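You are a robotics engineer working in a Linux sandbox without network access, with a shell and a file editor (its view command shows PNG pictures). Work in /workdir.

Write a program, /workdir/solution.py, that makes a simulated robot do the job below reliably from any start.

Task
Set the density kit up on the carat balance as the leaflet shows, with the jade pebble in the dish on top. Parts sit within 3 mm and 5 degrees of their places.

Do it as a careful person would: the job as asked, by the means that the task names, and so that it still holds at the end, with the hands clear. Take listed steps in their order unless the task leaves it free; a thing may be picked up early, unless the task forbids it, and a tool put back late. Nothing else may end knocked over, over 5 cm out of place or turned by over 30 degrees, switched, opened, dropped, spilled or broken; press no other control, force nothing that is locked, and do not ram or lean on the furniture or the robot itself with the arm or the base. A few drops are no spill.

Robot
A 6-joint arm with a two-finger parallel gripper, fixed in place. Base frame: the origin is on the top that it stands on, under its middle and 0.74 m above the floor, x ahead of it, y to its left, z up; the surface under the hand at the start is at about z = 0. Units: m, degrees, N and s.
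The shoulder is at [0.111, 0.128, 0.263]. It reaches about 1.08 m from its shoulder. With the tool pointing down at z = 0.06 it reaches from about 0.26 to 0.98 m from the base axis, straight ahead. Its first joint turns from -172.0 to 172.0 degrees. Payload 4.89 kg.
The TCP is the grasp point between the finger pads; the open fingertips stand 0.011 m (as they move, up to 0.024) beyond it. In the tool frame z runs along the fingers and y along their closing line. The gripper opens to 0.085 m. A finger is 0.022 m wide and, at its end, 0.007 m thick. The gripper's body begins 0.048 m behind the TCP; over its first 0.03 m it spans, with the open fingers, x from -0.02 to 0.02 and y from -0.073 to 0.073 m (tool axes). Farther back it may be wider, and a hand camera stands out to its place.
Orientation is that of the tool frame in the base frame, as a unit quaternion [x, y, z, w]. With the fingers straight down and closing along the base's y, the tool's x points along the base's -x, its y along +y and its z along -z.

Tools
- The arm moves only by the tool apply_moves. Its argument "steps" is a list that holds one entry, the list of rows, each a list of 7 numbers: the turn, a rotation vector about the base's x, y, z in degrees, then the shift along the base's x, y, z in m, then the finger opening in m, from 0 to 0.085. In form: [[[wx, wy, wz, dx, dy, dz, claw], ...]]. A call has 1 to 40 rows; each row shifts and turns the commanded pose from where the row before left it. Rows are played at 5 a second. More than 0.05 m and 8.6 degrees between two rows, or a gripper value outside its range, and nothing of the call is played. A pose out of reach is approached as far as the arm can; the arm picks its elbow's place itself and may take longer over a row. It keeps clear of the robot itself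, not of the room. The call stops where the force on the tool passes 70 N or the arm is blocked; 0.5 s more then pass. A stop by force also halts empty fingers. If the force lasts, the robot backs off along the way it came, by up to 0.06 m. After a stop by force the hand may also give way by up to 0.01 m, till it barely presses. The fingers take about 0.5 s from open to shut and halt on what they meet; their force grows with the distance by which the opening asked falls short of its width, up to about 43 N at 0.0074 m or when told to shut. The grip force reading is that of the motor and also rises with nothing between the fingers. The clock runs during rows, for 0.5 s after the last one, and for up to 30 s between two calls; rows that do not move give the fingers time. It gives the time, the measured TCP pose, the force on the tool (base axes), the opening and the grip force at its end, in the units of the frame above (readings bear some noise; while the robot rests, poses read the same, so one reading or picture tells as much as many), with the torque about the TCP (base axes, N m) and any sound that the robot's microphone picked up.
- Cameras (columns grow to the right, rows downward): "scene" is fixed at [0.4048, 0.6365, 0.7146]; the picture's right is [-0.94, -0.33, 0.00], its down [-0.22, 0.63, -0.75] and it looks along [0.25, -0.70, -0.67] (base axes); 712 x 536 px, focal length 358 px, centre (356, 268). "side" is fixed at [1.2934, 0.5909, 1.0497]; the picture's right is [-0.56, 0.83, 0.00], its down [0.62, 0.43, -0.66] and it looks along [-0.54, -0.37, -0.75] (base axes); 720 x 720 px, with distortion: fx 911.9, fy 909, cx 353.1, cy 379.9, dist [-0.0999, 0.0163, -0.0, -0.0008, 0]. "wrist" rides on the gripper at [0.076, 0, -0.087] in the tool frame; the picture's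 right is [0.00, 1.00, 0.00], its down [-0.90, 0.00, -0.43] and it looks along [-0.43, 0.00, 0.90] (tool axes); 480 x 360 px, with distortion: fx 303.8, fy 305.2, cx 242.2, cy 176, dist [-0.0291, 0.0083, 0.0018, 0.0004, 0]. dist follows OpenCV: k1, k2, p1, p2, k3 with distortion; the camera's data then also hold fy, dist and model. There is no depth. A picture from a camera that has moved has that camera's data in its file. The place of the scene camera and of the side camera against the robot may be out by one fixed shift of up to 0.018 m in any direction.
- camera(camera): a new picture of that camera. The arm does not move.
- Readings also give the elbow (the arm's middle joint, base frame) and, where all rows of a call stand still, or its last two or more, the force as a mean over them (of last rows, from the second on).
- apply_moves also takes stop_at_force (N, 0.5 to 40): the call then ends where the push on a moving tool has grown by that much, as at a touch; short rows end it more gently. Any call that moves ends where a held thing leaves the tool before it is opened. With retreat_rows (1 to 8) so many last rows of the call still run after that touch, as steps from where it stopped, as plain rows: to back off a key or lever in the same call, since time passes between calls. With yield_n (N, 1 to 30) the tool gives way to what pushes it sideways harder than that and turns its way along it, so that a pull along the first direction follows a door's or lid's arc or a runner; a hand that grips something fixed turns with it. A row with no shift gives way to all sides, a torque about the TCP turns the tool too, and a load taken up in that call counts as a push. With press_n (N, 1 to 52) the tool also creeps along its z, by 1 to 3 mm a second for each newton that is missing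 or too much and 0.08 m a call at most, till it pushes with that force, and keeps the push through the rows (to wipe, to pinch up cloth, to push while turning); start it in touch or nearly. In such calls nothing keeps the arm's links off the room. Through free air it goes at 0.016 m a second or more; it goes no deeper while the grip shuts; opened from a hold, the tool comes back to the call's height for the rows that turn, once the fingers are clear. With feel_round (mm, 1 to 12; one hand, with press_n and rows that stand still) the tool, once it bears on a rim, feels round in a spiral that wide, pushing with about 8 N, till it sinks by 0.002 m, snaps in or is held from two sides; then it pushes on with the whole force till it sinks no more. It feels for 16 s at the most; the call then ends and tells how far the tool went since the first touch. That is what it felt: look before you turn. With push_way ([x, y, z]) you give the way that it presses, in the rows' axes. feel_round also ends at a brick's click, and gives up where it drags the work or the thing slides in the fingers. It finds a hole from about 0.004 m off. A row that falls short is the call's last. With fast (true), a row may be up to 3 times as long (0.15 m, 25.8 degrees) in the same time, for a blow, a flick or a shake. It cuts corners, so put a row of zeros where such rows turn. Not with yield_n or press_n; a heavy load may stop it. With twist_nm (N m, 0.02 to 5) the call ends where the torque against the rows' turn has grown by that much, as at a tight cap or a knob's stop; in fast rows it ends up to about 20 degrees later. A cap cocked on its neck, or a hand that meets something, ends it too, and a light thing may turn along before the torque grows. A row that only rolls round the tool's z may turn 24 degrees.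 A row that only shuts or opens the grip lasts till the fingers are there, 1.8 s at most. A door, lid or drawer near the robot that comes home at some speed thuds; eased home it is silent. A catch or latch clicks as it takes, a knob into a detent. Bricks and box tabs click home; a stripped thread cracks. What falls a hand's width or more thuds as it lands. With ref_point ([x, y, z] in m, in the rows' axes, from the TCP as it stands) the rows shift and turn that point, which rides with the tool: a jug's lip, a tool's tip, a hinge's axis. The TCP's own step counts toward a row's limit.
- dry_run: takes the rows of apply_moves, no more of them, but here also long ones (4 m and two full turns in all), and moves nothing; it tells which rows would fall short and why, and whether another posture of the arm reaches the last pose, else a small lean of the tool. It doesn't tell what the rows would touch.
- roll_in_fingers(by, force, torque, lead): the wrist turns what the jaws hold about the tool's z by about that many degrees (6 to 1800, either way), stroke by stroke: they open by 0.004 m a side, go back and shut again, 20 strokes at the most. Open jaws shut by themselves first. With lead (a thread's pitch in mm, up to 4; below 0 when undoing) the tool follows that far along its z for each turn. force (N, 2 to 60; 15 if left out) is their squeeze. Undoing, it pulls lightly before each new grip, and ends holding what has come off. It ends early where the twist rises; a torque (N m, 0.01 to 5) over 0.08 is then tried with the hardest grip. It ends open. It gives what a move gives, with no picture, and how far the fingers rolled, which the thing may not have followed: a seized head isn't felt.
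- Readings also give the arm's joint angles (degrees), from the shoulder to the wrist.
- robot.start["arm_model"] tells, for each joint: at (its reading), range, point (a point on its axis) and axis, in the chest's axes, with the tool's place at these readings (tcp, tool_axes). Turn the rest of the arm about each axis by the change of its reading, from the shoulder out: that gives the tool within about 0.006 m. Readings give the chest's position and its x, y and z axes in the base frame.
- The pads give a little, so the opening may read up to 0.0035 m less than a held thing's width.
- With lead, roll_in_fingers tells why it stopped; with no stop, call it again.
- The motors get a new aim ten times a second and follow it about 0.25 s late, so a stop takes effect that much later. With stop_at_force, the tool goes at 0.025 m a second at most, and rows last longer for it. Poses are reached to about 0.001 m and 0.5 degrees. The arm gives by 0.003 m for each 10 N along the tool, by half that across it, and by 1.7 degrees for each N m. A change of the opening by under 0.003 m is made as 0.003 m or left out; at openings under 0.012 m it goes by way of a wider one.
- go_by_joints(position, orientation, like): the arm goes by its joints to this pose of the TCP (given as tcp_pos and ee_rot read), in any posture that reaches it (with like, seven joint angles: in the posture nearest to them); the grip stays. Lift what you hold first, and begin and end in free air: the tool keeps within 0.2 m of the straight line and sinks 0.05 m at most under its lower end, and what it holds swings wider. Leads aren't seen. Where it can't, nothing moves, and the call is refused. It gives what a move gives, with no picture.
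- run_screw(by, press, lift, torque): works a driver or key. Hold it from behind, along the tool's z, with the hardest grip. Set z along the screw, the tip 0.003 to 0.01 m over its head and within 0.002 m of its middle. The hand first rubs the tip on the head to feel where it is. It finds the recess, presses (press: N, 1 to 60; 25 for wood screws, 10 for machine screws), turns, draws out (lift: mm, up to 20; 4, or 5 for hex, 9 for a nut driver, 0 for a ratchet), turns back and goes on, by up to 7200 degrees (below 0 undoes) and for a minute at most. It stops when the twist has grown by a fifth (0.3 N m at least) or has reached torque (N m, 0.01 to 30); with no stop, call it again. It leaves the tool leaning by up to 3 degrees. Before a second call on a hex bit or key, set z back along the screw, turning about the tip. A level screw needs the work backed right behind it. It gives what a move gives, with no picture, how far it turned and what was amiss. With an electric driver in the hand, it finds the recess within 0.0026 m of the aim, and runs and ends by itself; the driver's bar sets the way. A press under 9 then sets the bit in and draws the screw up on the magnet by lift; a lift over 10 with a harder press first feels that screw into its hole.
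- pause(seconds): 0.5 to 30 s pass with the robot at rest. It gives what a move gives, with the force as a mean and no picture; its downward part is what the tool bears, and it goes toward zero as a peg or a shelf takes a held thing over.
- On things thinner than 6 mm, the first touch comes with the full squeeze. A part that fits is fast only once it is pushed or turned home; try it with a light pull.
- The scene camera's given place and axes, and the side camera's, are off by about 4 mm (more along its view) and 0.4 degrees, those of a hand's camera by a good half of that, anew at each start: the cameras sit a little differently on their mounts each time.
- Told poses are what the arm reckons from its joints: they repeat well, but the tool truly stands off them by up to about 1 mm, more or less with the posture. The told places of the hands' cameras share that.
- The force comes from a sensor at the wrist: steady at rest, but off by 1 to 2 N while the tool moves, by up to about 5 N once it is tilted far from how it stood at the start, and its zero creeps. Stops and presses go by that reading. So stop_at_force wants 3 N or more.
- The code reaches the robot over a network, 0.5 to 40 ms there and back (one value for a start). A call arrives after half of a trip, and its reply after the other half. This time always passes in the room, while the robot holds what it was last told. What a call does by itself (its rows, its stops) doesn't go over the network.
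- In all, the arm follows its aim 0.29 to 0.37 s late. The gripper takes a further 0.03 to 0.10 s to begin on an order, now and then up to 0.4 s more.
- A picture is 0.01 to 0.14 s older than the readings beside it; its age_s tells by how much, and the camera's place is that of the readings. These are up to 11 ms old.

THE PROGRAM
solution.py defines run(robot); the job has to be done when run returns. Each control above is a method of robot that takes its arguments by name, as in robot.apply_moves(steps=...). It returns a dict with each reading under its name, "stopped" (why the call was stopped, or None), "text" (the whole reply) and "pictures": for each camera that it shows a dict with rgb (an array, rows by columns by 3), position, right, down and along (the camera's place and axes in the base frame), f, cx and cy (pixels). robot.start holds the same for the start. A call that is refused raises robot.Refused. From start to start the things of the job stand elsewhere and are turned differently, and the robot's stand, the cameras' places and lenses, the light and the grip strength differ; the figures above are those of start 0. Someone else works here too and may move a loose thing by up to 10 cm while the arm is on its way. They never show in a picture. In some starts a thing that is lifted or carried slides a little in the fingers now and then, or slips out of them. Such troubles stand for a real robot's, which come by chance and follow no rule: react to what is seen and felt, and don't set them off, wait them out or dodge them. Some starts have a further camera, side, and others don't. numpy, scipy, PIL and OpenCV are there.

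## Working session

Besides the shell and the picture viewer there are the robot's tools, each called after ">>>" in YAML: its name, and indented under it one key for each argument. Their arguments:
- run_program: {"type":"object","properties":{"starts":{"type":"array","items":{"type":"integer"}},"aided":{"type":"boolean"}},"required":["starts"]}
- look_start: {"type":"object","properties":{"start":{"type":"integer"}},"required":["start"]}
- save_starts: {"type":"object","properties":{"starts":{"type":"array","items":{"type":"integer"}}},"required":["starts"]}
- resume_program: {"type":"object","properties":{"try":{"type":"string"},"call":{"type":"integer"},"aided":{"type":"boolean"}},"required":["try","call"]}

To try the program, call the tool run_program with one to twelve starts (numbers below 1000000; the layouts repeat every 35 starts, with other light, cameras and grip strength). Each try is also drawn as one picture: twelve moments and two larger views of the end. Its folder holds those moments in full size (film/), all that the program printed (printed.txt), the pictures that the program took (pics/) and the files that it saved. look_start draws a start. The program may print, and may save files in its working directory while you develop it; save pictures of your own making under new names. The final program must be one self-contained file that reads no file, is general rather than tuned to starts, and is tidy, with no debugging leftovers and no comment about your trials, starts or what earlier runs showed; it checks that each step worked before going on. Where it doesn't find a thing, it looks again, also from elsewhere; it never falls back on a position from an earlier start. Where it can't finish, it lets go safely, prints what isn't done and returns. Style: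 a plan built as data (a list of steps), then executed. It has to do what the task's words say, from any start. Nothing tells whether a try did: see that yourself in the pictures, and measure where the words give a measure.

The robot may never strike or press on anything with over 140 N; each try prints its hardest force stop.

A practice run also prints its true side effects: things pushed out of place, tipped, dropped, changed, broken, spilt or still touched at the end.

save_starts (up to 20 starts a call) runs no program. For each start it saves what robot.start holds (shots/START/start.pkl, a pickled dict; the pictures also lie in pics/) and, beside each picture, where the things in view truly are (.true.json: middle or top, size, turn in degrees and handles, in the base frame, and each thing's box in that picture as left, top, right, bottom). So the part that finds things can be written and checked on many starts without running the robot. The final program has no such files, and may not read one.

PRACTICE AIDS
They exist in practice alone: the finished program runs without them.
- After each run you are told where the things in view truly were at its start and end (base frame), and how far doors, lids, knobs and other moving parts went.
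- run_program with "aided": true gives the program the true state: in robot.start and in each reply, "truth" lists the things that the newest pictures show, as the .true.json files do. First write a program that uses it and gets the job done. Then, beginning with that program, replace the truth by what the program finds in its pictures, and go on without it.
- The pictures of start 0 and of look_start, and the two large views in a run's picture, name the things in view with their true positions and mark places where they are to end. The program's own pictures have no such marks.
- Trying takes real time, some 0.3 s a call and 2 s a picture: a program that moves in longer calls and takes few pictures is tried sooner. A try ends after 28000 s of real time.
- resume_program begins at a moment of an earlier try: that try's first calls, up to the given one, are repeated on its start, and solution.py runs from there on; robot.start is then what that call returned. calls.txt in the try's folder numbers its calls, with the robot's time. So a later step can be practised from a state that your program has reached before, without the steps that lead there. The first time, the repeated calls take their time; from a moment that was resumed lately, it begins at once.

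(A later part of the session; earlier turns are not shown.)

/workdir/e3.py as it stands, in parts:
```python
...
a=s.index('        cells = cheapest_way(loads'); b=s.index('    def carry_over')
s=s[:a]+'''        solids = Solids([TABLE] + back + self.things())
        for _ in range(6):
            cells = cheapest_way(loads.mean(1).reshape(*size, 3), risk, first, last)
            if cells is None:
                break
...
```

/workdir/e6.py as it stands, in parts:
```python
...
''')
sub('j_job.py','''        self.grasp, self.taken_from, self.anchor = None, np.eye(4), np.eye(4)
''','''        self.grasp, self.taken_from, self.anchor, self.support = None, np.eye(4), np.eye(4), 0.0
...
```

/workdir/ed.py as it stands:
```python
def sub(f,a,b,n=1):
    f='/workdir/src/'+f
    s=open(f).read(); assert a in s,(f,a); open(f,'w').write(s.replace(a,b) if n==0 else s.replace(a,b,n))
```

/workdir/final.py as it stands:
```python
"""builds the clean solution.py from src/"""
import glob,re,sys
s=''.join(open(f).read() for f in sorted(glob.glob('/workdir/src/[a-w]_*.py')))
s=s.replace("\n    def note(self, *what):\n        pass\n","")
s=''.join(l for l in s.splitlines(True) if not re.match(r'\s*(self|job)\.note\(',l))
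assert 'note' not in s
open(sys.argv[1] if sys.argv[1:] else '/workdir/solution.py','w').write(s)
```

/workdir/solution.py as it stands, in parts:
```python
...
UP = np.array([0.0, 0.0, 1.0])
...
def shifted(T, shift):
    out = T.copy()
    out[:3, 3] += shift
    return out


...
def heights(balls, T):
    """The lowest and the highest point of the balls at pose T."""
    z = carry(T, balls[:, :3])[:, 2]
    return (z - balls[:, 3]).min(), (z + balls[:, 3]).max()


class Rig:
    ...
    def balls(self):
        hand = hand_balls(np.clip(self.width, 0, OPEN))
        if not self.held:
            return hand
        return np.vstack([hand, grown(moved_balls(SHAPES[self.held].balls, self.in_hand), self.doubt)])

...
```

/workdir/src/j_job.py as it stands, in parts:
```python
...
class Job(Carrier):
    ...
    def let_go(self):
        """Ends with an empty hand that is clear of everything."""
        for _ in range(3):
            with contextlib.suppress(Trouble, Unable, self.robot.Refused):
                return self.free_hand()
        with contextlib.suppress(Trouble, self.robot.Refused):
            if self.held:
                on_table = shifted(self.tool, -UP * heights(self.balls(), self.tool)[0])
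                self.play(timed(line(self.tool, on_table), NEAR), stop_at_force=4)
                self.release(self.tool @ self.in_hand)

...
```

>>> run_program:
  starts: [321,323,327,311,314,328,329,334,367,371,343,318]

```text
start 321: the program ran to its end; ended at 573 s after 324 calls; force stops 0; side effects: none; picture: runs/043_start321/film.png
truly, at the start (base frame, m): weighing frame middle [0.788, -0.056, 0.072], turned -161.0 degrees; beaker bridge middle [0.799, 0.11, 0.018], turned -123.0 degrees; density cup middle [0.927, 0.106, 0.035], turned 57.0 degrees; basket hanger middle [0.386, -0.011, 0.053], turned -163.0 degrees; weighing dish middle [0.431, 0.024, 0.011], turned 7.0 degrees; jade pebble middle [0.314, 0.189, 0.008], turned -171.0 degrees; leaflet middle [0.676, -0.277, 0.133], turned -180.0 degrees; carat balance middle [0.6, 0.017, 0.04], turned 180.0 degrees; hanger rest middle [0.39, -0.075, 0.056], turned 178.0 degrees
truly, at the end (base frame, m): weighing frame middle [0.6, -0.015, 0.138], turned 180.0 degrees; beaker bridge middle [0.6, -0.015, 0.08], turned 180.0 degrees; density cup middle [0.6, -0.014, 0.128], turned 39.0 degrees; basket hanger middle [0.6, -0.016, 0.162], turned 180.0 degrees; weighing dish middle [0.6, -0.015, 0.218], turned 19.0 degrees; jade pebble middle [0.599, -0.015, 0.228], turned 156.0 degrees; carat balance middle [0.6, 0.017, 0.04], turned -180.0 degrees; leaflet middle [0.676, -0.277, 0.133], turned -180.0 degrees; hanger rest middle [0.39, -0.075, 0.056], turned 178.0 degrees
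The density kit is set up, with the pebble in the dish.

start 323: the program ran to its end; ended at 643 s after 359 calls; force stops 0; side effects: none; picture: runs/043_start323/film.png
truly, at the start (base frame, m): weighing frame middle [0.213, -0.808, 0.072], turned 97.0 degrees; beaker bridge middle [0.009, -0.911, 0.018], turned -87.0 degrees; density cup middle [0.126, -0.89, 0.035], turned 170.0 degrees; basket hanger middle [0.14, -0.425, 0.053], turned -176.0 degrees; weighing dish middle [0.335, -0.24, 0.011], turned 5.0 degrees; jade pebble middle [0.355, -0.355, 0.008], turned 157.0 degrees
truly, at the end (base frame, m): weighing frame middle [0.134, -0.55, 0.138], turned 90.0 degrees; beaker bridge middle [0.134, -0.55, 0.08], turned -90.0 degrees; density cup middle [0.134, -0.55, 0.128], turned 136.0 degrees; basket hanger middle [0.134, -0.55, 0.162], turned -90.0 degrees; weighing dish middle [0.134, -0.55, 0.218], turned -26.0 degrees; jade pebble middle [0.135, -0.55, 0.228], turned 153.0 degrees; carat balance middle [0.167, -0.55, 0.04], turned 90.0 degrees; leaflet middle [-0.12, -0.492, 0.133], turned 92.0 degrees; hanger rest middle [0.104, -0.33, 0.056], turned 90.0 degrees
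The density kit is set up, with the pebble in the dish.

start 327: the program ran to its end; ended at 609 s after 335 calls; force stops 0; side effects: none; picture: runs/043_start327/film.png
truly, at the start (base frame, m): weighing frame middle [0.731, -0.031, 0.072], turned -159.0 degrees; beaker bridge middle [0.762, 0.095, 0.018], turned 157.0 degrees; density cup middle [0.885, 0.146, 0.035], turned -91.0 degrees; basket hanger middle [0.261, 0.113, 0.053], turned -104.0 degrees; weighing dish middle [0.539, 0.202, 0.011], turned 95.0 degrees; jade pebble middle [0.203, 0.145, 0.008], turned -116.0 degrees; carat balance middle [0.55, 0.017, 0.04], turned 180.0 degrees; hanger rest middle [0.337, 0.071, 0.056], turned -147.0 degrees; leaflet middle [0.672, -0.28, 0.133], turned -174.0 degrees
truly, at the end (base frame, m): weighing frame middle [0.549, -0.015, 0.138], turned -180.0 degrees; beaker bridge middle [0.55, -0.015, 0.08], turned -180.0 degrees; density cup middle [0.551, -0.015, 0.128], turned -114.0 degrees; basket hanger middle [0.549, -0.015, 0.162], turned -180.0 degrees; weighing dish middle [0.549, -0.015, 0.218], turned 63.0 degrees; jade pebble middle [0.548, -0.014, 0.228], turned -173.0 degrees; carat balance middle [0.55, 0.017, 0.04], turned -180.0 degrees; hanger rest middle [0.337, 0.071, 0.056], turned -147.0 degrees; leaflet middle [0.672, -0.28, 0.133], turned -174.0 degrees
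The density kit is set up, with the pebble in the dish.

start 311: the program ran to its end; ended at 569 s after 307 calls; force stops 0; side effects: none; picture: runs/043_start311/film.png
truly, at the start (base frame, m): weighing frame middle [0.111, -0.784, 0.072], turned 68.0 degrees; beaker bridge middle [0.282, -0.818, 0.018], turned -118.0 degrees; density cup middle [-0.015, -0.784, 0.035], turned -171.0 degrees; basket hanger middle [0.335, -0.382, 0.053], turned 57.0 degrees; weighing dish middle [0.298, -0.225, 0.011], turned 93.0 degrees; jade pebble middle [0.195, -0.294, 0.008], turned 122.0 degrees; carat balance middle [0.167, -0.55, 0.04], turned 90.0 degrees; hanger rest middle [0.104, -0.33, 0.056], turned 90.0 degrees
truly, at the end (base frame, m): weighing frame middle [0.134, -0.55, 0.138], turned 90.0 degrees; beaker bridge middle [0.134, -0.55, 0.08], turned -90.0 degrees; density cup middle [0.134, -0.55, 0.128], turned -165.0 degrees; basket hanger middle [0.135, -0.55, 0.162], turned 90.0 degrees; weighing dish middle [0.135, -0.55, 0.218], turned 64.0 degrees; jade pebble middle [0.136, -0.55, 0.228], turned 99.0 degrees; carat balance middle [0.167, -0.55, 0.04], turned 90.0 degrees; hanger rest middle [0.104, -0.33, 0.056], turned 90.0 degrees; leaflet middle [-0.152, -0.447, 0.133], turned 86.0 degrees
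The density kit is set up, with the pebble in the dish.

start 314: the program ran to its end; ended at 587 s after 330 calls; force stops 0; side effects: none; picture: runs/043_start314/film.png
truly, at the start (base frame, m): weighing frame middle [-0.007, -0.798, 0.072], turned 93.0 degrees; beaker bridge middle [0.229, -0.858, 0.018], turned -148.0 degrees; density cup middle [0.089, -0.841, 0.035], turned -24.0 degrees; basket hanger middle [0.178, -0.301, 0.053], turned -64.0 degrees; weighing dish middle [0.196, -0.404, 0.011], turned 85.0 degrees; jade pebble middle [0.167, -0.265, 0.008], turned 148.0 degrees
truly, at the end (base frame, m): weighing frame middle [0.085, -0.6, 0.138], turned 90.0 degrees; beaker bridge middle [0.085, -0.6, 0.08], turned 90.0 degrees; density cup middle [0.085, -0.6, 0.128], turned -29.0 degrees; basket hanger middle [0.084, -0.6, 0.162], turned -90.0 degrees; weighing dish middle [0.084, -0.6, 0.218], turned 68.0 degrees; jade pebble middle [0.084, -0.599, 0.228], turned 152.0 degrees; carat balance middle [0.117, -0.6, 0.04], turned 90.0 degrees; hanger rest middle [0.055, -0.38, 0.056], turned 90.0 degrees; leaflet middle [-0.18, -0.529, 0.133], turned 92.0 degrees
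The density kit is set up, with the pebble in the dish.

start 328: the program ran to its end; ended at 775 s after 412 calls; force stops 0; side effects: none; picture: runs/043_start328/film.png
truly, at the start (base frame, m): weighing frame middle [0.825, -0.062, 0.072], turned 167.0 degrees; beaker bridge middle [0.778, 0.023, 0.018], turned 108.0 degrees; density cup middle [0.932, 0.117, 0.035], turned 163.0 degrees; basket hanger middle [0.223, -0.183, 0.012], turned -101.0 degrees; weighing dish middle [0.416, 0.107, 0.011], turned 109.0 degrees; jade pebble middle [0.392, -0.027, 0.008], turned -140.0 degrees
truly, at the end (base frame, m): weighing frame middle [0.6, -0.065, 0.138], turned -180.0 degrees; beaker bridge middle [0.6, -0.065, 0.08], turned 0.0 degrees; density cup middle [0.599, -0.066, 0.128], turned 146.0 degrees; basket hanger middle [0.6, -0.064, 0.162], turned -180.0 degrees; weighing dish middle [0.6, -0.064, 0.218], turned 91.0 degrees; jade pebble middle [0.598, -0.064, 0.228], turned -129.0 degrees; carat balance middle [0.6, -0.033, 0.04], turned 180.0 degrees; hanger rest middle [0.386, -0.217, 0.056], turned 172.0 degrees; leaflet middle [0.686, -0.364, 0.133], turned -175.0 degrees
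[52|150] event hanger at [  0. -18.  62.] w0.006 o0.032 lean 30 cost 2.4 regrasp 94
[61|183] event hanger at [  0. -18.  76.] w0.006 o0.032 lean 45 cost 4.2 regrasp 0
The density kit is set up, with the pebble in the dish.

start 329: the program ran to its end; ended at 769 s after 436 calls; force stops 0; side effects: none; picture: runs/043_start329/film.png
truly, at the start (base frame, m): weighing frame middle [0.785, -0.053, 0.072], turned 148.0 degrees; beaker bridge middle [0.722, 0.063, 0.018], turned 7.0 degrees; density cup middle [0.94, 0.184, 0.035], turned -172.0 degrees; basket hanger middle [0.325, -0.108, 0.012], turned -178.0 degrees; weighing dish middle [0.389, 0.195, 0.011], turned 12.0 degrees; jade pebble middle [0.281, 0.16, 0.008], turned -168.0 degrees; leaflet middle [0.661, -0.254, 0.133], turned -180.0 degrees; carat balance middle [0.55, 0.017, 0.04], turned 180.0 degrees; hanger rest middle [0.293, 0.004, 0.056], turned -176.0 degrees
truly, at the end (base frame, m): weighing frame middle [0.55, -0.015, 0.138], turned 180.0 degrees; beaker bridge middle [0.55, -0.015, 0.08], turned 0.0 degrees; density cup middle [0.55, -0.014, 0.128], turned 165.0 degrees; basket hanger middle [0.55, -0.015, 0.162], turned 180.0 degrees; weighing dish middle [0.549, -0.015, 0.218], turned -9.0 degrees; jade pebble middle [0.549, -0.014, 0.228], turned -178.0 degrees; carat balance middle [0.55, 0.017, 0.04], turned -180.0 degrees; hanger rest middle [0.293, 0.004, 0.056], turned -176.0 degrees; leaflet middle [0.661, -0.254, 0.133], turned -180.0 degrees
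[52|141] event hanger at [ 0. 18. 76.] w0.006 o0.032 lean 45 cost 4.2 regrasp 0
the arm stopped on its way (stopped in row 18: the held thing left the tool; the commanded pose is now the measured one); trying again
[74|222] event dish slipped [ 0.422 -0.094  0.064]
The density kit is set up, with the pebble in the dish.

start 334: the program ran to its end; ended at 635 s after 349 calls; force stops 0; side effects: none; picture: runs/043_start334/film.png
truly, at the start (base frame, m): weighing frame middle [0.722, -0.136, 0.072], turned -172.0 degrees; beaker bridge middle [0.717, 0.038, 0.018], turned -93.0 degrees; density cup middle [0.705, -0.052, 0.035], turned -78.0 degrees; basket hanger middle [0.453, 0.131, 0.053], turned 177.0 degrees; weighing dish middle [0.335, 0.08, 0.011], turned -173.0 degrees; jade pebble middle [0.181, 0.038, 0.008], turned 172.0 degrees; carat balance middle [0.5, -0.033, 0.04], turned 180.0 degrees
truly, at the end (base frame, m): weighing frame middle [0.5, -0.065, 0.138], turned -180.0 degrees; beaker bridge middle [0.5, -0.065, 0.08], turned 180.0 degrees; density cup middle [0.5, -0.064, 0.128], turned -88.0 degrees; basket hanger middle [0.5, -0.065, 0.162], turned -180.0 degrees; weighing dish middle [0.5, -0.065, 0.218], turned 174.0 degrees; jade pebble middle [0.5, -0.064, 0.228], turned 147.0 degrees; carat balance middle [0.5, -0.032, 0.04], turned -180.0 degrees; hanger rest middle [0.28, -0.095, 0.056], turned 180.0 degrees; leaflet middle [0.633, -0.362, 0.133], turned -180.0 degrees
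The density kit is set up, with the pebble in the dish.

start 367: the program ran to its end; ended at 608 s after 337 calls; force stops 0; side effects: none; picture: runs/043_start367/film.png
truly, at the start (base frame, m): weighing frame middle [0.782, 0.13, 0.072], turned -163.0 degrees; beaker bridge middle [0.777, 0.245, 0.018], turned 156.0 degrees; density cup middle [0.938, 0.033, 0.035], turned -71.0 degrees; basket hanger middle [0.439, 0.057, 0.065], turned -86.0 degrees; weighing dish middle [0.552, 0.304, 0.011], turned 152.0 degrees; jade pebble middle [0.281, 0.238, 0.008], turned -118.0 degrees; carat balance middle [0.6, 0.117, 0.04], turned 180.0 degrees; hanger rest middle [0.375, 0.067, 0.056], turned -163.0 degrees
truly, at the end (base frame, m): weighing frame middle [0.6, 0.085, 0.138], turned -180.0 degrees; beaker bridge middle [0.6, 0.085, 0.08], turned -180.0 degrees; density cup middle [0.6, 0.085, 0.128], turned -76.0 degrees; basket hanger middle [0.6, 0.085, 0.162], turned 0.0 degrees; weighing dish middle [0.6, 0.084, 0.218], turned 119.0 degrees; jade pebble middle [0.599, 0.084, 0.228], turned -132.0 degrees; carat balance middle [0.6, 0.117, 0.04], turned 180.0 degrees; leaflet middle [0.723, -0.211, 0.133], turned 180.0 degrees; hanger rest middle [0.375, 0.067, 0.056], turned -163.0 degrees
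The density kit is set up, with the pebble in the dish.

start 371: the program ran to its end; ended at 965 s after 539 calls; force stops 0; side effects: none; picture: runs/043_start371/film.png
truly, at the start (base frame, m): weighing frame middle [0.825, 0.032, 0.072], turned 157.0 degrees; beaker bridge middle [0.821, 0.141, 0.018], turned -43.0 degrees; density cup middle [0.908, -0.064, 0.035], turned -31.0 degrees; basket hanger middle [0.344, 0.169, 0.053], turned -111.0 degrees; weighing dish middle [0.314, -0.189, 0.011], turned -179.0 degrees; jade pebble middle [0.23, 0.121, 0.008], turned -137.0 degrees; carat balance middle [0.55, 0.017, 0.04], turned 180.0 degrees; hanger rest middle [0.33, -0.045, 0.056], turned 180.0 degrees
truly, at the end (base frame, m): weighing frame middle [0.55, -0.015, 0.138], turned -180.0 degrees; beaker bridge middle [0.55, -0.015, 0.08], turned 0.0 degrees; density cup middle [0.55, -0.015, 0.128], turned -43.0 degrees; basket hanger middle [0.55, -0.016, 0.162], turned -180.0 degrees; weighing dish middle [0.55, -0.016, 0.218], turned -136.0 degrees; jade pebble middle [0.55, -0.014, 0.228], turned 162.0 degrees; carat balance middle [0.55, 0.017, 0.04], turned 180.0 degrees; hanger rest middle [0.33, -0.045, 0.056], turned 180.0 degrees; leaflet middle [0.614, -0.277, 0.133], turned 171.0 degrees
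the arm stopped on its way (stopped in row 12: the held thing left the tool; the commanded pose is now the measured one); trying again
[29|82] event bridge slipped [0.679 0.087 0.075]
the arm stopped on its way (stopped in row 10: the held thing left the tool; the commanded pose is now the measured one); trying again
[53|148] event cup slipped [ 0.74  -0.108  0.015]
[63|174] event cup felt open=True 0.0007
the arm stopped on its way (stopped in row 11: the held thing left the tool; the commanded pose is now the measured one); trying again
[86|239] event hanger slipped [0.446 0.068 0.073]
The density kit is set up, with the pebble in the dish.

start 343: the program ran to its end; ended at 583 s after 319 calls; force stops 0; side effects: none; picture: runs/043_start343/film.png
truly, at the start (base frame, m): weighing frame middle [0.777, -0.182, 0.072], turned -147.0 degrees; beaker bridge middle [0.813, -0.065, 0.018], turned -153.0 degrees; density cup middle [0.971, 0.024, 0.035], turned -21.0 degrees; basket hanger middle [0.458, -0.037, 0.053], turned -89.0 degrees; weighing dish middle [0.441, 0.072, 0.011], turned -71.0 degrees; jade pebble middle [0.261, -0.128, 0.008], turned -171.0 degrees; leaflet middle [0.518, -0.376, 0.133], turned 169.0 degrees; hanger rest middle [0.38, -0.145, 0.056], turned 180.0 degrees; carat balance middle [0.6, -0.083, 0.04], turned 180.0 degrees; sample bag middle [0.155, -0.437, 0.01], turned 174.0 degrees
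truly, at the end (base frame, m): weighing frame middle [0.6, -0.115, 0.138], turned -180.0 degrees; beaker bridge middle [0.6, -0.115, 0.08], turned -180.0 degrees; density cup middle [0.6, -0.114, 0.128], turned -44.0 degrees; basket hanger middle [0.6, -0.115, 0.162], turned -180.0 degrees; weighing dish middle [0.601, -0.115, 0.218], turned -92.0 degrees; jade pebble middle [0.6, -0.115, 0.228], turned -102.0 degrees; carat balance middle [0.6, -0.082, 0.04], turned -180.0 degrees; hanger rest middle [0.38, -0.145, 0.056], turned 180.0 degrees; leaflet middle [0.518, -0.376, 0.133], turned 169.0 degrees
[33|96] event bridge not in: 0.0005 0.0050 0.6
The density kit is set up, with the pebble in the dish.

start 318: the program ran to its end; ended at 667 s after 373 calls; force stops 0; side effects: none; picture: runs/043_start318/film.png
truly, at the start (base frame, m): weighing frame middle [0.783, -0.136, 0.072], turned -177.0 degrees; beaker bridge middle [0.82, 0.02, 0.018], turned 43.0 degrees; density cup middle [0.964, -0.176, 0.035], turned 126.0 degrees; basket hanger middle [0.414, -0.169, 0.053], turned 116.0 degrees; weighing dish middle [0.448, 0.027, 0.011], turned 87.0 degrees; jade pebble middle [0.433, 0.107, 0.008], turned 174.0 degrees; carat balance middle [0.6, -0.033, 0.04], turned 180.0 degrees; leaflet middle [0.527, -0.359, 0.133], turned -179.0 degrees; hanger rest middle [0.371, -0.084, 0.056], turned 171.0 degrees
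truly, at the end (base frame, m): weighing frame middle [0.6, -0.065, 0.138], turned 180.0 degrees; beaker bridge middle [0.6, -0.065, 0.08], turned 0.0 degrees; density cup middle [0.599, -0.065, 0.128], turned 130.0 degrees; basket hanger middle [0.6, -0.065, 0.162], turned 180.0 degrees; weighing dish middle [0.6, -0.066, 0.218], turned 76.0 degrees; jade pebble middle [0.599, -0.064, 0.228], turned 178.0 degrees; carat balance middle [0.6, -0.033, 0.04], turned -180.0 degrees; hanger rest middle [0.371, -0.084, 0.056], turned 171.0 degrees; leaflet middle [0.527, -0.359, 0.133], turned -179.0 degrees
The density kit is set up, with the pebble in the dish.
```

```bash
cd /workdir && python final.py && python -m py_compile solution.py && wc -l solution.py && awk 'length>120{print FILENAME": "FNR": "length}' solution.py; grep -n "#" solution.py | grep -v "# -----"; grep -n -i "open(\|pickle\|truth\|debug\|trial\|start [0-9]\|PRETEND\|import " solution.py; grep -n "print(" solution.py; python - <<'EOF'
import ast,re,collections
s=open('/workdir/solution.py').read(); t=ast.parse(s)
words=collections.Counter(re.findall(r'\w+',s))
defs=[n.name for n in ast.walk(t) if isinstance(n,(ast.FunctionDef,ast.ClassDef))]
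defs+=[x.id for n in t.body if isinstance(n,ast.Assign) for g in n.targets for x in ast.walk(g) if isinstance(x,ast.Name)]
print('defined but unused:',[d for d in defs if words[d]<2])
for f in ast.walk(t):
    if isinstance(f,ast.FunctionDef):
        st={n.id for n in ast.walk(f) if isinstance(n,ast.Name) and isinstance(n.ctx,ast.Store)}|{a.arg for a in f.args.args}
        ld={n.id for n in ast.walk(f) if isinstance(n,ast.Name) and isinstance(n.ctx,ast.Load)}
        if st-ld-{'_','self'}: print('unused local',f.name,st-ld-{'_','self'})
EOF
sed -n '/^class Carrier/,/def lanes/p' solution.py; sed -n '/def check_hand/,/# ---- putting/p' solution.py; tail -18 solution.py
```

```text
2325 solution.py
2008:    # ---- taking
2069:    # ---- putting
2137:    # ---- with an empty hand
2209:    # ---- after a trouble
2253:    # ---- the steps
7:import collections
8:import contextlib
9:import copy
10:import functools
11:import heapq
12:import itertools
13:from dataclasses import dataclass, replace
15:import cv2
16:import numpy as np
17:from scipy import ndimage
18:from scipy.spatial.transform import Rotation
2303:                print(f'{trouble}; trying again')
2319:        print(f'Stopped: {reason}.')
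2323:        print(f'Not done: put {step.words}.')
2325:        print('The density kit is set up, with the pebble in the dish.')
defined but unused: []
unused local _peaks {'into'}
class Carrier(Picker):
    """Carries a part low over the table and away from its edges, so that no harm comes of a fall."""

    def relief(self):
        """The things, with room round the loose ones, and over the seated ones for the load to slide down a little."""
        balls = {name: moved_balls(SHAPES[name].balls, T) for name, T in self.places.items()}
        seated = [balls.pop(name) + (0, 0, 0.018, 0) for name in self.seated]
        return Relief(np.vstack([balls.pop(BALANCE), *seated, *(grown(loose, 0.013) for loose in balls.values())]))

    def come_clear(self):
        """Draws the held part out sideways if something is in the way of lifting it."""
        balls, solids = self.balls(), Solids(self.solids())
        rise = UP * self.rise(self.held, self.tool @ self.in_hand)

        def gap(shift):
            out = shifted(self.tool, shift)
            way = line(self.tool, out)[1:] + line(out, shifted(out, rise))
            return self.arm.clearance(way, balls, solids, excused=True).min()

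        straight = gap(0 * UP)
        if straight < 0:
            shifts = [carry(flat(yaw=heading), (far, 0, 0)) for heading in HEADINGS for far in (0.025, 0.05, 0.08)]
            shift = max(shifts, key=lambda shift: min(gap(shift), 0.01) - 0.05 * np.linalg.norm(shift))
            if gap(shift) > straight + MM:
                self.move(shifted(self.tool, shift), stop_at_force=6)

    def gate(self, B, relief, balls):
        """A low pose with room round it from which a straight move, down or between the frame's posts, leads to B."""
        offsets = [(0, 0, 0)] + [(0, side * far, 0) for side in SIDES for far in (0.035, 0.07, 0.1)]
        offsets = np.array(offsets) @ self.places[BALANCE][:3, :3].T * (1, 1, 0)
        gates = relief.lowest(np.array([shifted(B, offset) for offset in offsets]), balls)
        gates[:, 2, 3] = np.maximum(gates[:, 2, 3], B[2, 3])
        nearby = np.maximum(relief.lowest(gates, grown(balls, 0.02))[:, 2, 3] - 0.02, gates[:, 2, 3])
        solids = Solids(self.solids())
        for index in np.argsort(nearby + 0.5 * np.linalg.norm(offsets, axis=1)):
            if index == 0 or self.arm.clearance(line(gates[index], B), self.balls(), solids).min() > 0.005:
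                return gates[index]

    def lanes(self, A, B):
    def check_hand(self):
        """Makes sure that the part is still in the fingers, and measures how it sits there. Returns the view."""
        if not self.holding():
            raise Trouble(f'the {self.held} is no longer in the fingers')
        view = self.look()
        if self.held != PEBBLE and not self.doubt:
            self.measure_in_hand(view)
        return view

    def measure_in_hand(self, view):
        """The anchor is how the part was gripped. It moves only where the picture clearly shows that the part has slid.

        The bridge is held by one end and sags a little. Seen end-on, the cup doesn't show whether it has tipped.
        """
        name, near = self.held, copy.copy(view)
        near.tool = np.eye(4)
        others = Solids(placed(self.things(kind='blockers'), inverse(view.tool)))
        sags, slack = ((0, 0.8 * DEG, -0.8 * DEG), SAGGING) if name == BRIDGE else ((0,), AS_GRIPPED)
        found = best_of(measure(name, pose(turn=(0, sag, 0)) @ self.anchor, [near], slack, others) for sag in sags)
        if found.support < 0.76:
            slides = np.arange(-0.012, 0.0121, 0.004)
            end_on = name == CUP and found.seen < 0.5
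            tips, slack = ((0,), SLID * (1, 1, 1, 1, 0.1, 1)) if end_on else (np.arange(-12, 13, 6) * DEG, SLID)
            slid = grope(name, around(self.anchor, slides, (0,), slides + 0.002, tips), [near], slack, others)
            if slid.support > max(found.support + 0.12, 0.52) and slid.merit > found.merit:
                found, self.anchor = slid, slid.pose
        if found.support > 0.4:
            self.in_hand, self.support = found.pose, found.support
        elif found.support < self.support - 0.2:
            self.doubt = 0.03
            raise Trouble(f'the {name} has shifted far in the fingers')

    # ---- putting
        views = self.look_round(carry(self.places[BALANCE], (0, 0, 0.13)), 0.3, 4, self.seated)
        return [step for step in self.plan if self.is_seated(step, views, ASKED, DOUBTFUL) is False]


def run(robot):
    job = Job(robot, PLAN)
    try:
        job.survey()
        job.carry_out()
        undone = job.inspect()
    except Exception as reason:
        print(f'Stopped: {reason}.')
        undone = PLAN[len(job.seated):]
    job.let_go()
    for step in undone:
        print(f'Not done: put {step.words}.')
    if not undone:
        print('The density kit is set up, with the pebble in the dish.')
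```

```bash
cd /workdir && python - <<'EOF'
from ed import sub
sub('j_job.py','''                on_table = shifted(self.tool, -UP * heights(self.balls(), self.tool)[0])
''','''                on_table = shifted(self.tool, -UP * (heights(self.balls(), self.tool)[0] + self.doubt))
''')
EOF
python final.py && python -m py_compile solution.py && awk 'length>120' solution.py; sed -n 1,150p src/d_vision.py; cat src/e_search.py
```

```text
# ---------------------------------------------------------------- seeing

RESTING = np.array([0.02, 0.02, 0.4 * MM, 0.1 * DEG, 0.1 * DEG, 0.3])
LOOSE = np.array([0.02, 0.02, 0.02, 0.15, 0.15, 0.3])


class View:
    """A picture with the pose of its camera. One of the hand camera rides on the tool pose by the mount."""

    def __init__(self, picture, tool=None, mount=None, opening=None):
        self.rgb = np.asarray(picture['rgb'])[..., :3]
        self.focal = np.array([picture['f'], picture.get('fy', picture['f'])], float)
        self.centre = np.array([picture['cx'], picture['cy']], float)
        self.dist = np.array(picture.get('dist', np.zeros(5)), float)
        self.size = np.array(self.rgb.shape[1::-1])
        self.light = cv2.GaussianBlur((self.rgb.astype(np.float32) / 255) ** 2.2, (0, 0), 0.7)
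        self.tool, self.mount = (camera_pose(picture), np.eye(4)) if tool is None else (tool, mount)
        self.free = np.ones(self.rgb.shape[:2], np.uint8)
        if opening is not None:
            self._mask_fingers(opening)

    @property
    def camera(self):
        return self.tool @ self.mount

    @property
    def eye(self):
        return self.camera[:3, 3]

    def _mask_fingers(self, opening):
        half, tip = opening / 2, fingertip(opening)
        blocks = [(span(0.0115), (half - 0.0005, half + 0.008), (tip - 0.04, tip + 0.0005)),
                  (span(0.009), (half, half + 0.0145), (tip - 0.04, tip - 0.005)),
                  (span(0.02), (half - 0.002, half + 0.032), (tip - 0.055, tip - 0.035)),
                  (span(0.016), (half + 0.005, half + 0.052), (tip - 0.08, tip - 0.055))]
        for (x, y, z), side in itertools.product(blocks, (1, -1)):
            corners = np.array(list(itertools.product(x, y, z))) * (1, side, 1)
            pixels = self.project(carry(self.tool, corners))[0]
            cv2.fillConvexPoly(self.free, cv2.convexHull(np.round(pixels).astype(np.int32)), 0)
        self.free = cv2.erode(self.free, np.ones((9, 9), np.uint8))

    def tint(self, colour):
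        """Per pixel, from 0 to 1, how near its hue comes to this one: (red - green, blue - green) over the sum."""
        red, green, blue = np.moveaxis(cv2.GaussianBlur(self.rgb.astype(np.float32), (0, 0), 0.8), 2, 0)
        total = red + green + blue + 30
        off = ((red - green) / total - colour[0]) ** 2 + ((blue - green) / total - colour[1]) ** 2
        return np.exp(-(off / (0.45 * np.hypot(*colour)) ** 2) ** 2).astype(np.float32)

    def cover(self, balls):
        """Masks what lies behind these balls."""
        rays = self.rays(np.stack(np.meshgrid(*(np.arange(0, n, 4) + 1.5 for n in self.size)), -1))
        toward = balls[:, :3] - self.eye
        clear = (rays @ toward.T < np.sqrt(np.maximum((toward ** 2).sum(1) - balls[:, 3] ** 2, 0))).all(1)
        clear = clear.reshape(-1, len(range(0, self.size[0], 4))).astype(np.uint8)
        self.free &= cv2.resize(clear, tuple(self.size.tolist()), interpolation=cv2.INTER_NEAREST)

    def unexplained(self, solids):
        """Per pixel, whether it is free and lies off the visible edges of the larger boxes among the solids."""
        mask, large = self.free.copy(), ~solids.round & (solids.half.max(1) > 0.02)
        for axes, centre, half in zip(solids.axes[large], solids.centre[large], solids.half[large]):
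            x, y, z = map(span, half)
            points = np.vstack([oblong(x, y, z[0]), oblong(x, y, z[1]), uprights(x, y, z)])[:, :3] @ axes.T + centre
            pixels, local = self.project(points[~solids.hide(self.eye, points, MM)])
            shown = self.shows(pixels, local)
            for pixel, depth in zip(np.round(pixels[shown]).astype(int).tolist(), local[shown, 2]):
                cv2.circle(mask, pixel, int(2 + 0.004 * self.focal[0] / depth), 0, -1)
        return mask

    def project(self, points):
        """Pixels of the points, and the points in the camera's frame."""
        local = carry(inverse(self.camera), points)
        x, y = np.moveaxis(np.clip(local[..., :2] / np.maximum(local[..., 2:], 1e-3), -2, 2), -1, 0)
        k1, k2, p1, p2 = self.dist[:4]
        r = x * x + y * y
        grow = 1 + k1 * r + k2 * r * r
        bent = np.stack([x * grow + 2 * p1 * x * y + p2 * (r + 2 * x * x),
                         y * grow + p1 * (r + 2 * y * y) + 2 * p2 * x * y], -1)
        return bent * self.focal + self.centre, local

    def shows(self, pixels, local, border=4):
        inside = ((pixels > border) & (pixels < self.size - 1 - border)).all(-1) & (local[..., 2] > 0.03)
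        at = np.clip(np.round(pixels).astype(int), 0, self.size - 1)
        return inside & (self.free[at[..., 1], at[..., 0]] > 0)

    def rays(self, pixels):
        K = np.array([[self.focal[0], 0, self.centre[0]], [0, self.focal[1], self.centre[1]], [0, 0, 1]])
        plain = cv2.undistortPoints(np.asarray(pixels, float).reshape(-1, 1, 2), K, self.dist)[:, 0]
        return unit(np.c_[plain, np.ones(len(plain))]) @ self.camera[:3, :3].T

    def onto(self, pixels, height):
        """Where the pixels' rays meet the level plane at this height."""
        rays = self.rays(pixels)
        return self.eye + rays * ((height - self.eye[2]) / np.minimum(rays[:, 2], -1e-3))[:, None]


def camera_pose(picture):
    T = np.eye(4)
    T[:3, :3] = Rotation.from_matrix(np.array([picture['right'], picture['down'], picture['along']]).T).as_matrix()
    T[:3, 3] = picture['position']
    return T


def sample(image, pixels):
    pixels = pixels.astype(np.float32)
    return cv2.remap(image, pixels[..., 0], pixels[..., 1], cv2.INTER_LINEAR, borderMode=cv2.BORDER_REPLICATE)


def unhidden(shape, T, view, others):
    """Which of the model's edge points lie in the picture with nothing in front of them."""
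    eye = carry(inverse(T), view.eye)
    points = shape.outline(eye)[0]
    index = np.flatnonzero(view.shows(*view.project(carry(T, points))))
    index = index[~shape.opaque.hide(eye, points[index])]
    return index if others is None else index[~others.hide(view.eye, carry(T, points[index]), shrink=0)]


def project_edges(shape, T, view, index):
    """For these edge points, unless seen end-on: their place, pixel, place before the camera and image normal."""
    points, tangents = shape.outline(carry(inverse(T), view.eye))
    points, tangents = carry(T, points[index]), tangents[index] @ T[:3, :3].T
    pixels, local = view.project(points)
    along = view.project(points + MM * tangents)[0] - pixels
    keep = np.linalg.norm(along, axis=1) * local[:, 2] > 0.25 * MM * view.focal[0]
    return points[keep], pixels[keep], local[keep], unit(along[keep]) @ [[0, 1], [-1, 0]]


def nearest_edges(view, pixels, normals, reach):
    """For each pixel the offset along its normal to the likeliest picture edge, and that edge's strength.

    With a long reach, the shift that suits most pixels decides between edges that run side by side.
    """
    steps = np.arange(-np.ceil(reach) - 1.5, np.ceil(reach) + 1.6, 0.5)
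    across = pixels[:, None] + steps[None, :, None] * normals[:, None]
    along = (normals @ [[0, 1], [-1, 0]])[:, None]
    profile = sum(sample(view.light, across + side * along) for side in (-1.2, 0, 1.2)) / 3
    profile /= (profile.mean(1, keepdims=True) + 0.01) ** 0.7
    slope = np.linalg.norm(profile[:, 2:] - profile[:, :-2], axis=2)
    before, middle, after = slope[:, :-2], slope[:, 1:-1], slope[:, 2:]
    steps, rows = steps[2:-2], np.arange(len(pixels))
    strength = np.where((middle >= before) & (middle > after), middle ** 2 / (middle ** 2 + 0.035 ** 2), 0)
    worth, expected, width = strength * middle ** 0.25, np.zeros((len(pixels), 1)), 0.6 * reach
    if reach > 2:
        shifts = np.array(list(itertools.product(np.arange(-reach, reach + 1), repeat=2)))
        shifts = shifts[np.hypot(*shifts.T) <= reach]
        wide = ndimage.gaussian_filter1d(worth, 1.6, axis=1)
        votes = wide[rows[:, None], np.round((normals @ shifts.T - steps[0]) * 2).astype(int)].sum(0)
        expected = normals @ shifts[np.argmax(votes * (1 - 0.15 * (shifts ** 2).sum(1) / reach ** 2))][:, None]
        width = 0.8 + 0.2 * reach


DOUBTFUL, FOUND, SURE = 0.36, 0.45, 0.6


class Sweep:
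    """Searches a patch of the table for a shape, by how well its marks run along the edges of several views."""

    def __init__(self, views, origin, x, y, cell, known=Solids([])):
        self.views, self.origin, self.ranges, self.cell, self.layers = views, origin, (x, y), cell, {}
        self.grid = np.stack(np.meshgrid(np.arange(*x, cell), np.arange(*y, cell), [0.0]), -1)[:, :, 0]
        self.grain = []
        for view in views:
            tone = cv2.GaussianBlur(np.sqrt(view.rgb.astype(np.float32) / 255 + 0.02), (0, 0), 1.0)
            gy, gx = np.gradient(tone, axis=(0, 1))
            xx, yy, xy = (gx * gx).sum(2), (gy * gy).sum(2), (gx * gy).sum(2)
            grain = np.dstack([xx - yy, 2 * xy]) / (xx + yy + 0.012 ** 2)[..., None]
            grain *= view.unexplained(known)[..., None]
            blur = 0.4 * cell * view.focal[0] / max(view.eye[2] / max(-view.camera[2, 2], 0.4), 0.1)
            self.grain.append(cv2.GaussianBlur(grain.astype(np.float32), (0, 0), max(blur, 0.5)))

    def _layer(self, level):
        """At this level, per cell, the form that tells how well a 3D tangent runs along the pictures' edges."""
        if level not in self.layers:
            points = carry(self.origin, self.grid + UP * level * self.cell)
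            total = np.zeros((6, *points.shape[:2]), np.float32)
            seen = np.full(points.shape[:2], 0.7, np.float32)
            for view, grain in zip(self.views, self.grain):
                pixels, local = view.project(points)
                shown = view.shows(pixels, local)
                c, s = np.moveaxis(sample(grain, pixels) * shown[..., None], -1, 0)
                right, down, along = (self.origin[:3, :3].T @ view.camera[:3, :3]).T
                ray = (local[..., :2] / np.maximum(local[..., 2:], 0.03)).astype(np.float32)
                a = [right[i] - ray[..., 0] * along[i] for i in range(3)]
                b = [down[i] - ray[..., 1] * along[i] for i in range(3)]
                for k, (i, j) in enumerate(zip(*np.triu_indices(3))):
                    term = c * (a[i] * a[j] - b[i] * b[j]) + s * (a[i] * b[j] + b[i] * a[j])
                    total[k] -= term * (1 if i == j else 2)
                seen += shown
            self.layers[level] = total / seen
        return self.layers[level]

    def _tint(self, level, colour):
        """At this level, per cell, how much the pictures show of the colour."""
        if (level, colour) not in self.layers:
            points = carry(self.origin, self.grid + UP * level * self.cell)
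            total, seen = np.zeros(points.shape[:2]), 0.7
            for view in self.views:
                pixels, local = view.project(points)
                shown = view.shows(pixels, local)
                total, seen = total + shown * sample(view.tint(colour), pixels), seen + shown
            self.layers[level, colour] = (total / seen).astype(np.float32)[None]
        return self.layers[level, colour]

    def _peaks(self, shape, lie, yaws):
        """Pairs (score, pose) of the shape, lying as given, that score more than their neighbours, the best first."""
        marks = shape.all_marks if tilt_of(lie) > 60 * DEG else shape.marks
        points, tangents = carry(lie, np.vstack([marks[:, :3], shape.skin])), marks[:, 3:] @ lie[:3, :3].T
        if yaws is None:
            period = shape.period if abs(lie[2, 2]) > 0.999 else 2 * PI
            yaws = np.arange(0, period + 1e-6, self.cell / np.hypot(*points[:, :2].T).max())
        rows, columns = self.grid.shape[:2]
        top, turn = np.full((rows, columns), -1.0, np.float32), np.zeros((rows, columns))
        first, second = np.triu_indices(3)
        for yaw in yaws:
            score, ways = np.zeros((rows, columns), np.float32), carry(flat(yaw=yaw), tangents)
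            cells = np.round(carry(flat(yaw=yaw), points) / self.cell).astype(int).tolist()
            for (dx, dy, level), weights in itertools.zip_longest(cells, (ways[:, first] * ways[:, second]).tolist()):
                if abs(dx) >= columns or abs(dy) >= rows:
                    continue
                into = score[max(-dy, 0):rows - max(dy, 0), max(-dx, 0):columns - max(dx, 0)]
                layer = self._layer(level) if weights else self._tint(level, shape.colour)
                layer = layer[:, max(dy, 0):rows + min(dy, 0), max(dx, 0):columns + min(dx, 0)]
                for channel, weight in zip(layer, weights or [0.6 * len(tangents) / len(shape.skin)]):
                    if abs(weight) > 0.05:
                        into += weight * channel
            turn[score > top] = yaw
            top = np.maximum(top, score)
        peaks = np.argwhere(top == ndimage.maximum_filter(top, 5))
        for row, column in peaks[np.argsort(-top[tuple(peaks.T)])][:400]:
            yield top[row, column] / len(marks), self.origin @ flat(*self.grid[row, column], turn[row, column]) @ lie

    def best(self, shape, count, lies=(np.eye(4),), yaws=None, avoid=None):
        """The likeliest poses of the shape, lying in one of these ways on the table or on the solids to avoid."""
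        peaks = heapq.merge(*(self._peaks(shape, lie, yaws) for lie in lies), key=lambda pair: -pair[0])
        resting = (T for _, T in peaks if avoid is None or abs(overlap(shape, T, avoid)) < 0.02)
        return list(itertools.islice(resting, count))

    def coarser(self, known):
        return Sweep(self.views, self.origin, *self.ranges, 0.007, known)

    def patches(self, colour, avoid, count=2):
        """Poses on the strongest patches of the colour at any height, with x along their length."""
        volume = np.concatenate([self._tint(level, colour) for level in range(round(0.26 / self.cell))])
        points = carry(self.origin, self.grid + UP * self.cell * np.arange(len(volume))[:, None, None, None])
        likely = volume > 0.25
        volume[likely] *= avoid.distance(points[likely]) > 0.003
        for _ in range(count):
            peak = np.unravel_index(np.argmax(ndimage.uniform_filter(volume, 3)), volume.shape)
            if volume[peak] > 0.35:
                labels = ndimage.label(volume > 0.7 * volume[peak], np.ones((3, 3, 3)))[0]
                patch = points[labels == labels[peak]]
                length = np.linalg.svd(patch - patch.mean(0), full_matrices=False)[2][0]
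                yield flat(*patch.mean(0), np.arctan2(length[1], length[0])) @ pose(turn=(0, -np.arcsin(length[2]), 0))
                volume[np.linalg.norm(points - patch.mean(0), axis=3) < 0.07] = 0


def overlap(shape, T, solids):
    """How deep the thing at T reaches into the solids or the table."""
    centres, radii = carry(T, shape.balls[:, :3]), shape.balls[:, 3]
    return (radii - np.minimum(solids.distance(centres), centres[:, 2])).max()


def measure(name, T, views, slack=RESTING, others=None, **options):
    if name == PEBBLE:
        return fit_blob(SHAPES[name], T, views, slack, others)
    return fit(SHAPES[name], T, views, slack, others=others, **options)


def ranked(fits):
    return sorted(fits, key=lambda found: -found.merit)


def best_of(fits):
    return max(fits, key=lambda found: found.merit, default=Fit(np.eye(4), 0.0, 0.0))


def grope(name, starts, views, slack, others):
    """The best fit from many starting poses."""
    rough = ranked(measure(name, T, views, slack, others, reaches=(8, 4, 2)) for T in starts)
    return best_of(measure(name, found.pose, views, slack, others) for found in rough[:4])


def around(T, xs, ys, zs, tips=(0,)):
    """Poses round T: shifted along the axes, and tipped about the y axis."""
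    return [pose((x, y, z), (0, tip, 0)) @ T for x, y, z, tip in itertools.product(xs, ys, zs, tips)]


def odd_lies(shape):
    """The ways in which a fallen part may rest: leaning with any side up, or lying on top of something."""
    leans = []
    for tilt in np.arange(1, 12) * 15 * DEG:
        spins = np.linspace(0, shape.period, 1 + int(shape.period * np.sin(tilt) / (16 * DEG)), endpoint=False)
        leans += [shape.laid(pose(turn=(tilt, 0, 0)) @ flat(yaw=spin)) for spin in spins]
    return leans + [shifted(lie, UP * h) for lie in shape.lies for h in np.arange(0.014, 0.22, 0.007)]


def doubted(fits, by=0.05):
    return [replace(found, support=found.support - by) for found in fits]


def usual_fits(name, sweep, others, avoid):
    """Batches of fits of the thing in the sweep: upright, by its colour alone, and lying on the table."""
    shape, views = SHAPES[name], sweep.views
    for lie in shape.lies:
        guesses = sweep.best(shape, 4, [lie], np.arange(-24, 25, 1.2) * DEG if name == LEAFLET else None, avoid)
        yield [measure(name, T, views, RESTING, others) for T in guesses]
        if name not in (LEAFLET, REST):
            yield doubted(measure(name, T, views, LOOSE, others, reaches=(10, 8, 6, 4, 3, 2, 1.5)) for T in guesses)
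        if name in (HANGER, PEBBLE) and lie is shape.lies[0]:
            rolls, shifts = (HEADINGS, (-0.02, 0, 0.02)) if name == HANGER else ((0,), (0,))
            for patch in sweep.patches(shape.colour, avoid):
                patch = patch if name == HANGER else flat(*patch[:3, 3])
                starts = [patch @ pose((x, 0, 0), (roll, 0, 0)) @ pose(-shape.skin.mean(0))
                          for roll in rolls for x in shifts]
                yield [grope(name, [T for T in starts if overlap(shape, T, avoid) < 0.025], views, LOOSE, others)]


def odd_fits(name, sweep, others, avoid):
    """A batch of fits of a part that leans on something or lies on top of it."""
    if name in (FRAME, BRIDGE, CUP, DISH):
        guesses = sweep.coarser(others).best(SHAPES[name], 150, odd_lies(SHAPES[name]), avoid=avoid)
        yield doubted(grope(name, guesses[first::5], sweep.views, LOOSE, others) for first in range(5))


def search(name, sweeps, others, avoid, thorough=False):
    """Fits of the thing anywhere in the sweeps that rest on the table or on the solids to avoid, the best first."""
    stages = itertools.zip_longest(*(usual_fits(name, sweep, others, avoid) for sweep in sweeps), fillvalue=())
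    last_resort = odd_fits(name, sweeps[0], others, avoid) if thorough else ()
    fits = []
    for batch in itertools.chain(itertools.chain.from_iterable(stages), last_resort):
        fits += [found for found in batch if -0.012 < overlap(SHAPES[name], found.pose, avoid) < 0.008]
        if best_of(fits).merit > SURE:
            break
    return ranked(fits)


def balance_likeness(T, view):
    """How well brightness and blueness round pose T follow the balance: white case, dark panel, blue top round it."""
    panel = [(x, 0.0962 + 0.053 * share, 0.058 - 0.0284 * share, light, blue)
             for x, share, light, blue in [(x, 0.35, 0.6, -0.3) for x in np.linspace(-0.035, 0.035, 6)]
             + [(x, share, 0.15, 0.3) for x in np.linspace(-0.07, 0.07, 10) for share in (0.75, 0.9)]
             + [(x, 0.35, 0.45, 1.3) for x in (-0.07, -0.063, 0.063, 0.07)]]
    top = [(x, y, PLATE_TOP, 0.85, 0) for x in np.linspace(-0.07, 0.07, 5) for y in (-0.075, 0.072, 0.087)]
    top += [(x, y, PLATE_TOP, 0.85, 0) for x in (-0.07, 0.07) for y in (-0.04, 0, 0.04)]
    slots = [(x, y, 0.065, 0.35, 0) for x in (-0.02, 0, 0.02) for y in (-0.053, -0.041, 0.041, 0.053)]
    table = [(x, y, 0, 0.45, 1) for x in (-0.15, 0.15) for y in np.linspace(0, 0.16, 5)]
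    table += [(x, 0.21, 0, 0.45, 1) for x in np.linspace(-0.09, 0.09, 5)]
    spots = np.array(panel + top + slots + table)
    pixels, local = view.project(carry(T, spots[:, :3]))
    shown = view.shows(pixels, local)
    if shown.mean() < 0.6:
        return 0.0
    colour = sample(view.rgb, pixels[None, shown])[0].astype(float)
    seen = colour.mean(1), (colour[:, 2] - colour[:, 0]) / (colour.sum(1) + 60)
    return np.mean([np.nan_to_num(np.corrcoef(seen[k], spots[shown, 3 + k])[0, 1]) for k in (0, 1)])


def spot_balance(views):
    """Scored poses at which the far views may show the balance, the best first. The robot stands on its table."""
    shape, guesses = SHAPES[BALANCE], []
    for view in views:
        sweep = Sweep([view], np.eye(4), span(1.0), span(1.0), 0.008)
        peaks = [T for sector in np.arange(0, 360, 2.5).reshape(18, -1)
                 for T in sweep.best(shape, 100, yaws=sector * DEG)]
        peaks = [T for T in peaks if np.all(np.abs(inverse(T)[:2, 3] - TABLE_MIDDLE) < TABLE_HALF)]
        guesses += sorted(peaks, key=lambda T: -balance_likeness(T, view))[:25]
    spots = []
    for T in guesses:
        fits = [fit(shape, T, [view], RESTING * (1, 1, 20, 1, 1, 1), (6, 4, 3, 2, 2, 1.5)) for view in views]
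        scores = [found.support * balance_likeness(found.pose, view) for found, view in zip(fits, views)]
        spots.append((sum(scores), fits[np.argmax(scores)].pose))
    return sorted(spots, key=lambda pair: -pair[0])
```

```bash
cd /workdir && cp solution.py old/final_044.py && md5sum solution.py
```

```text
85a959981f745ec31d6522b70b13a934  solution.py
```

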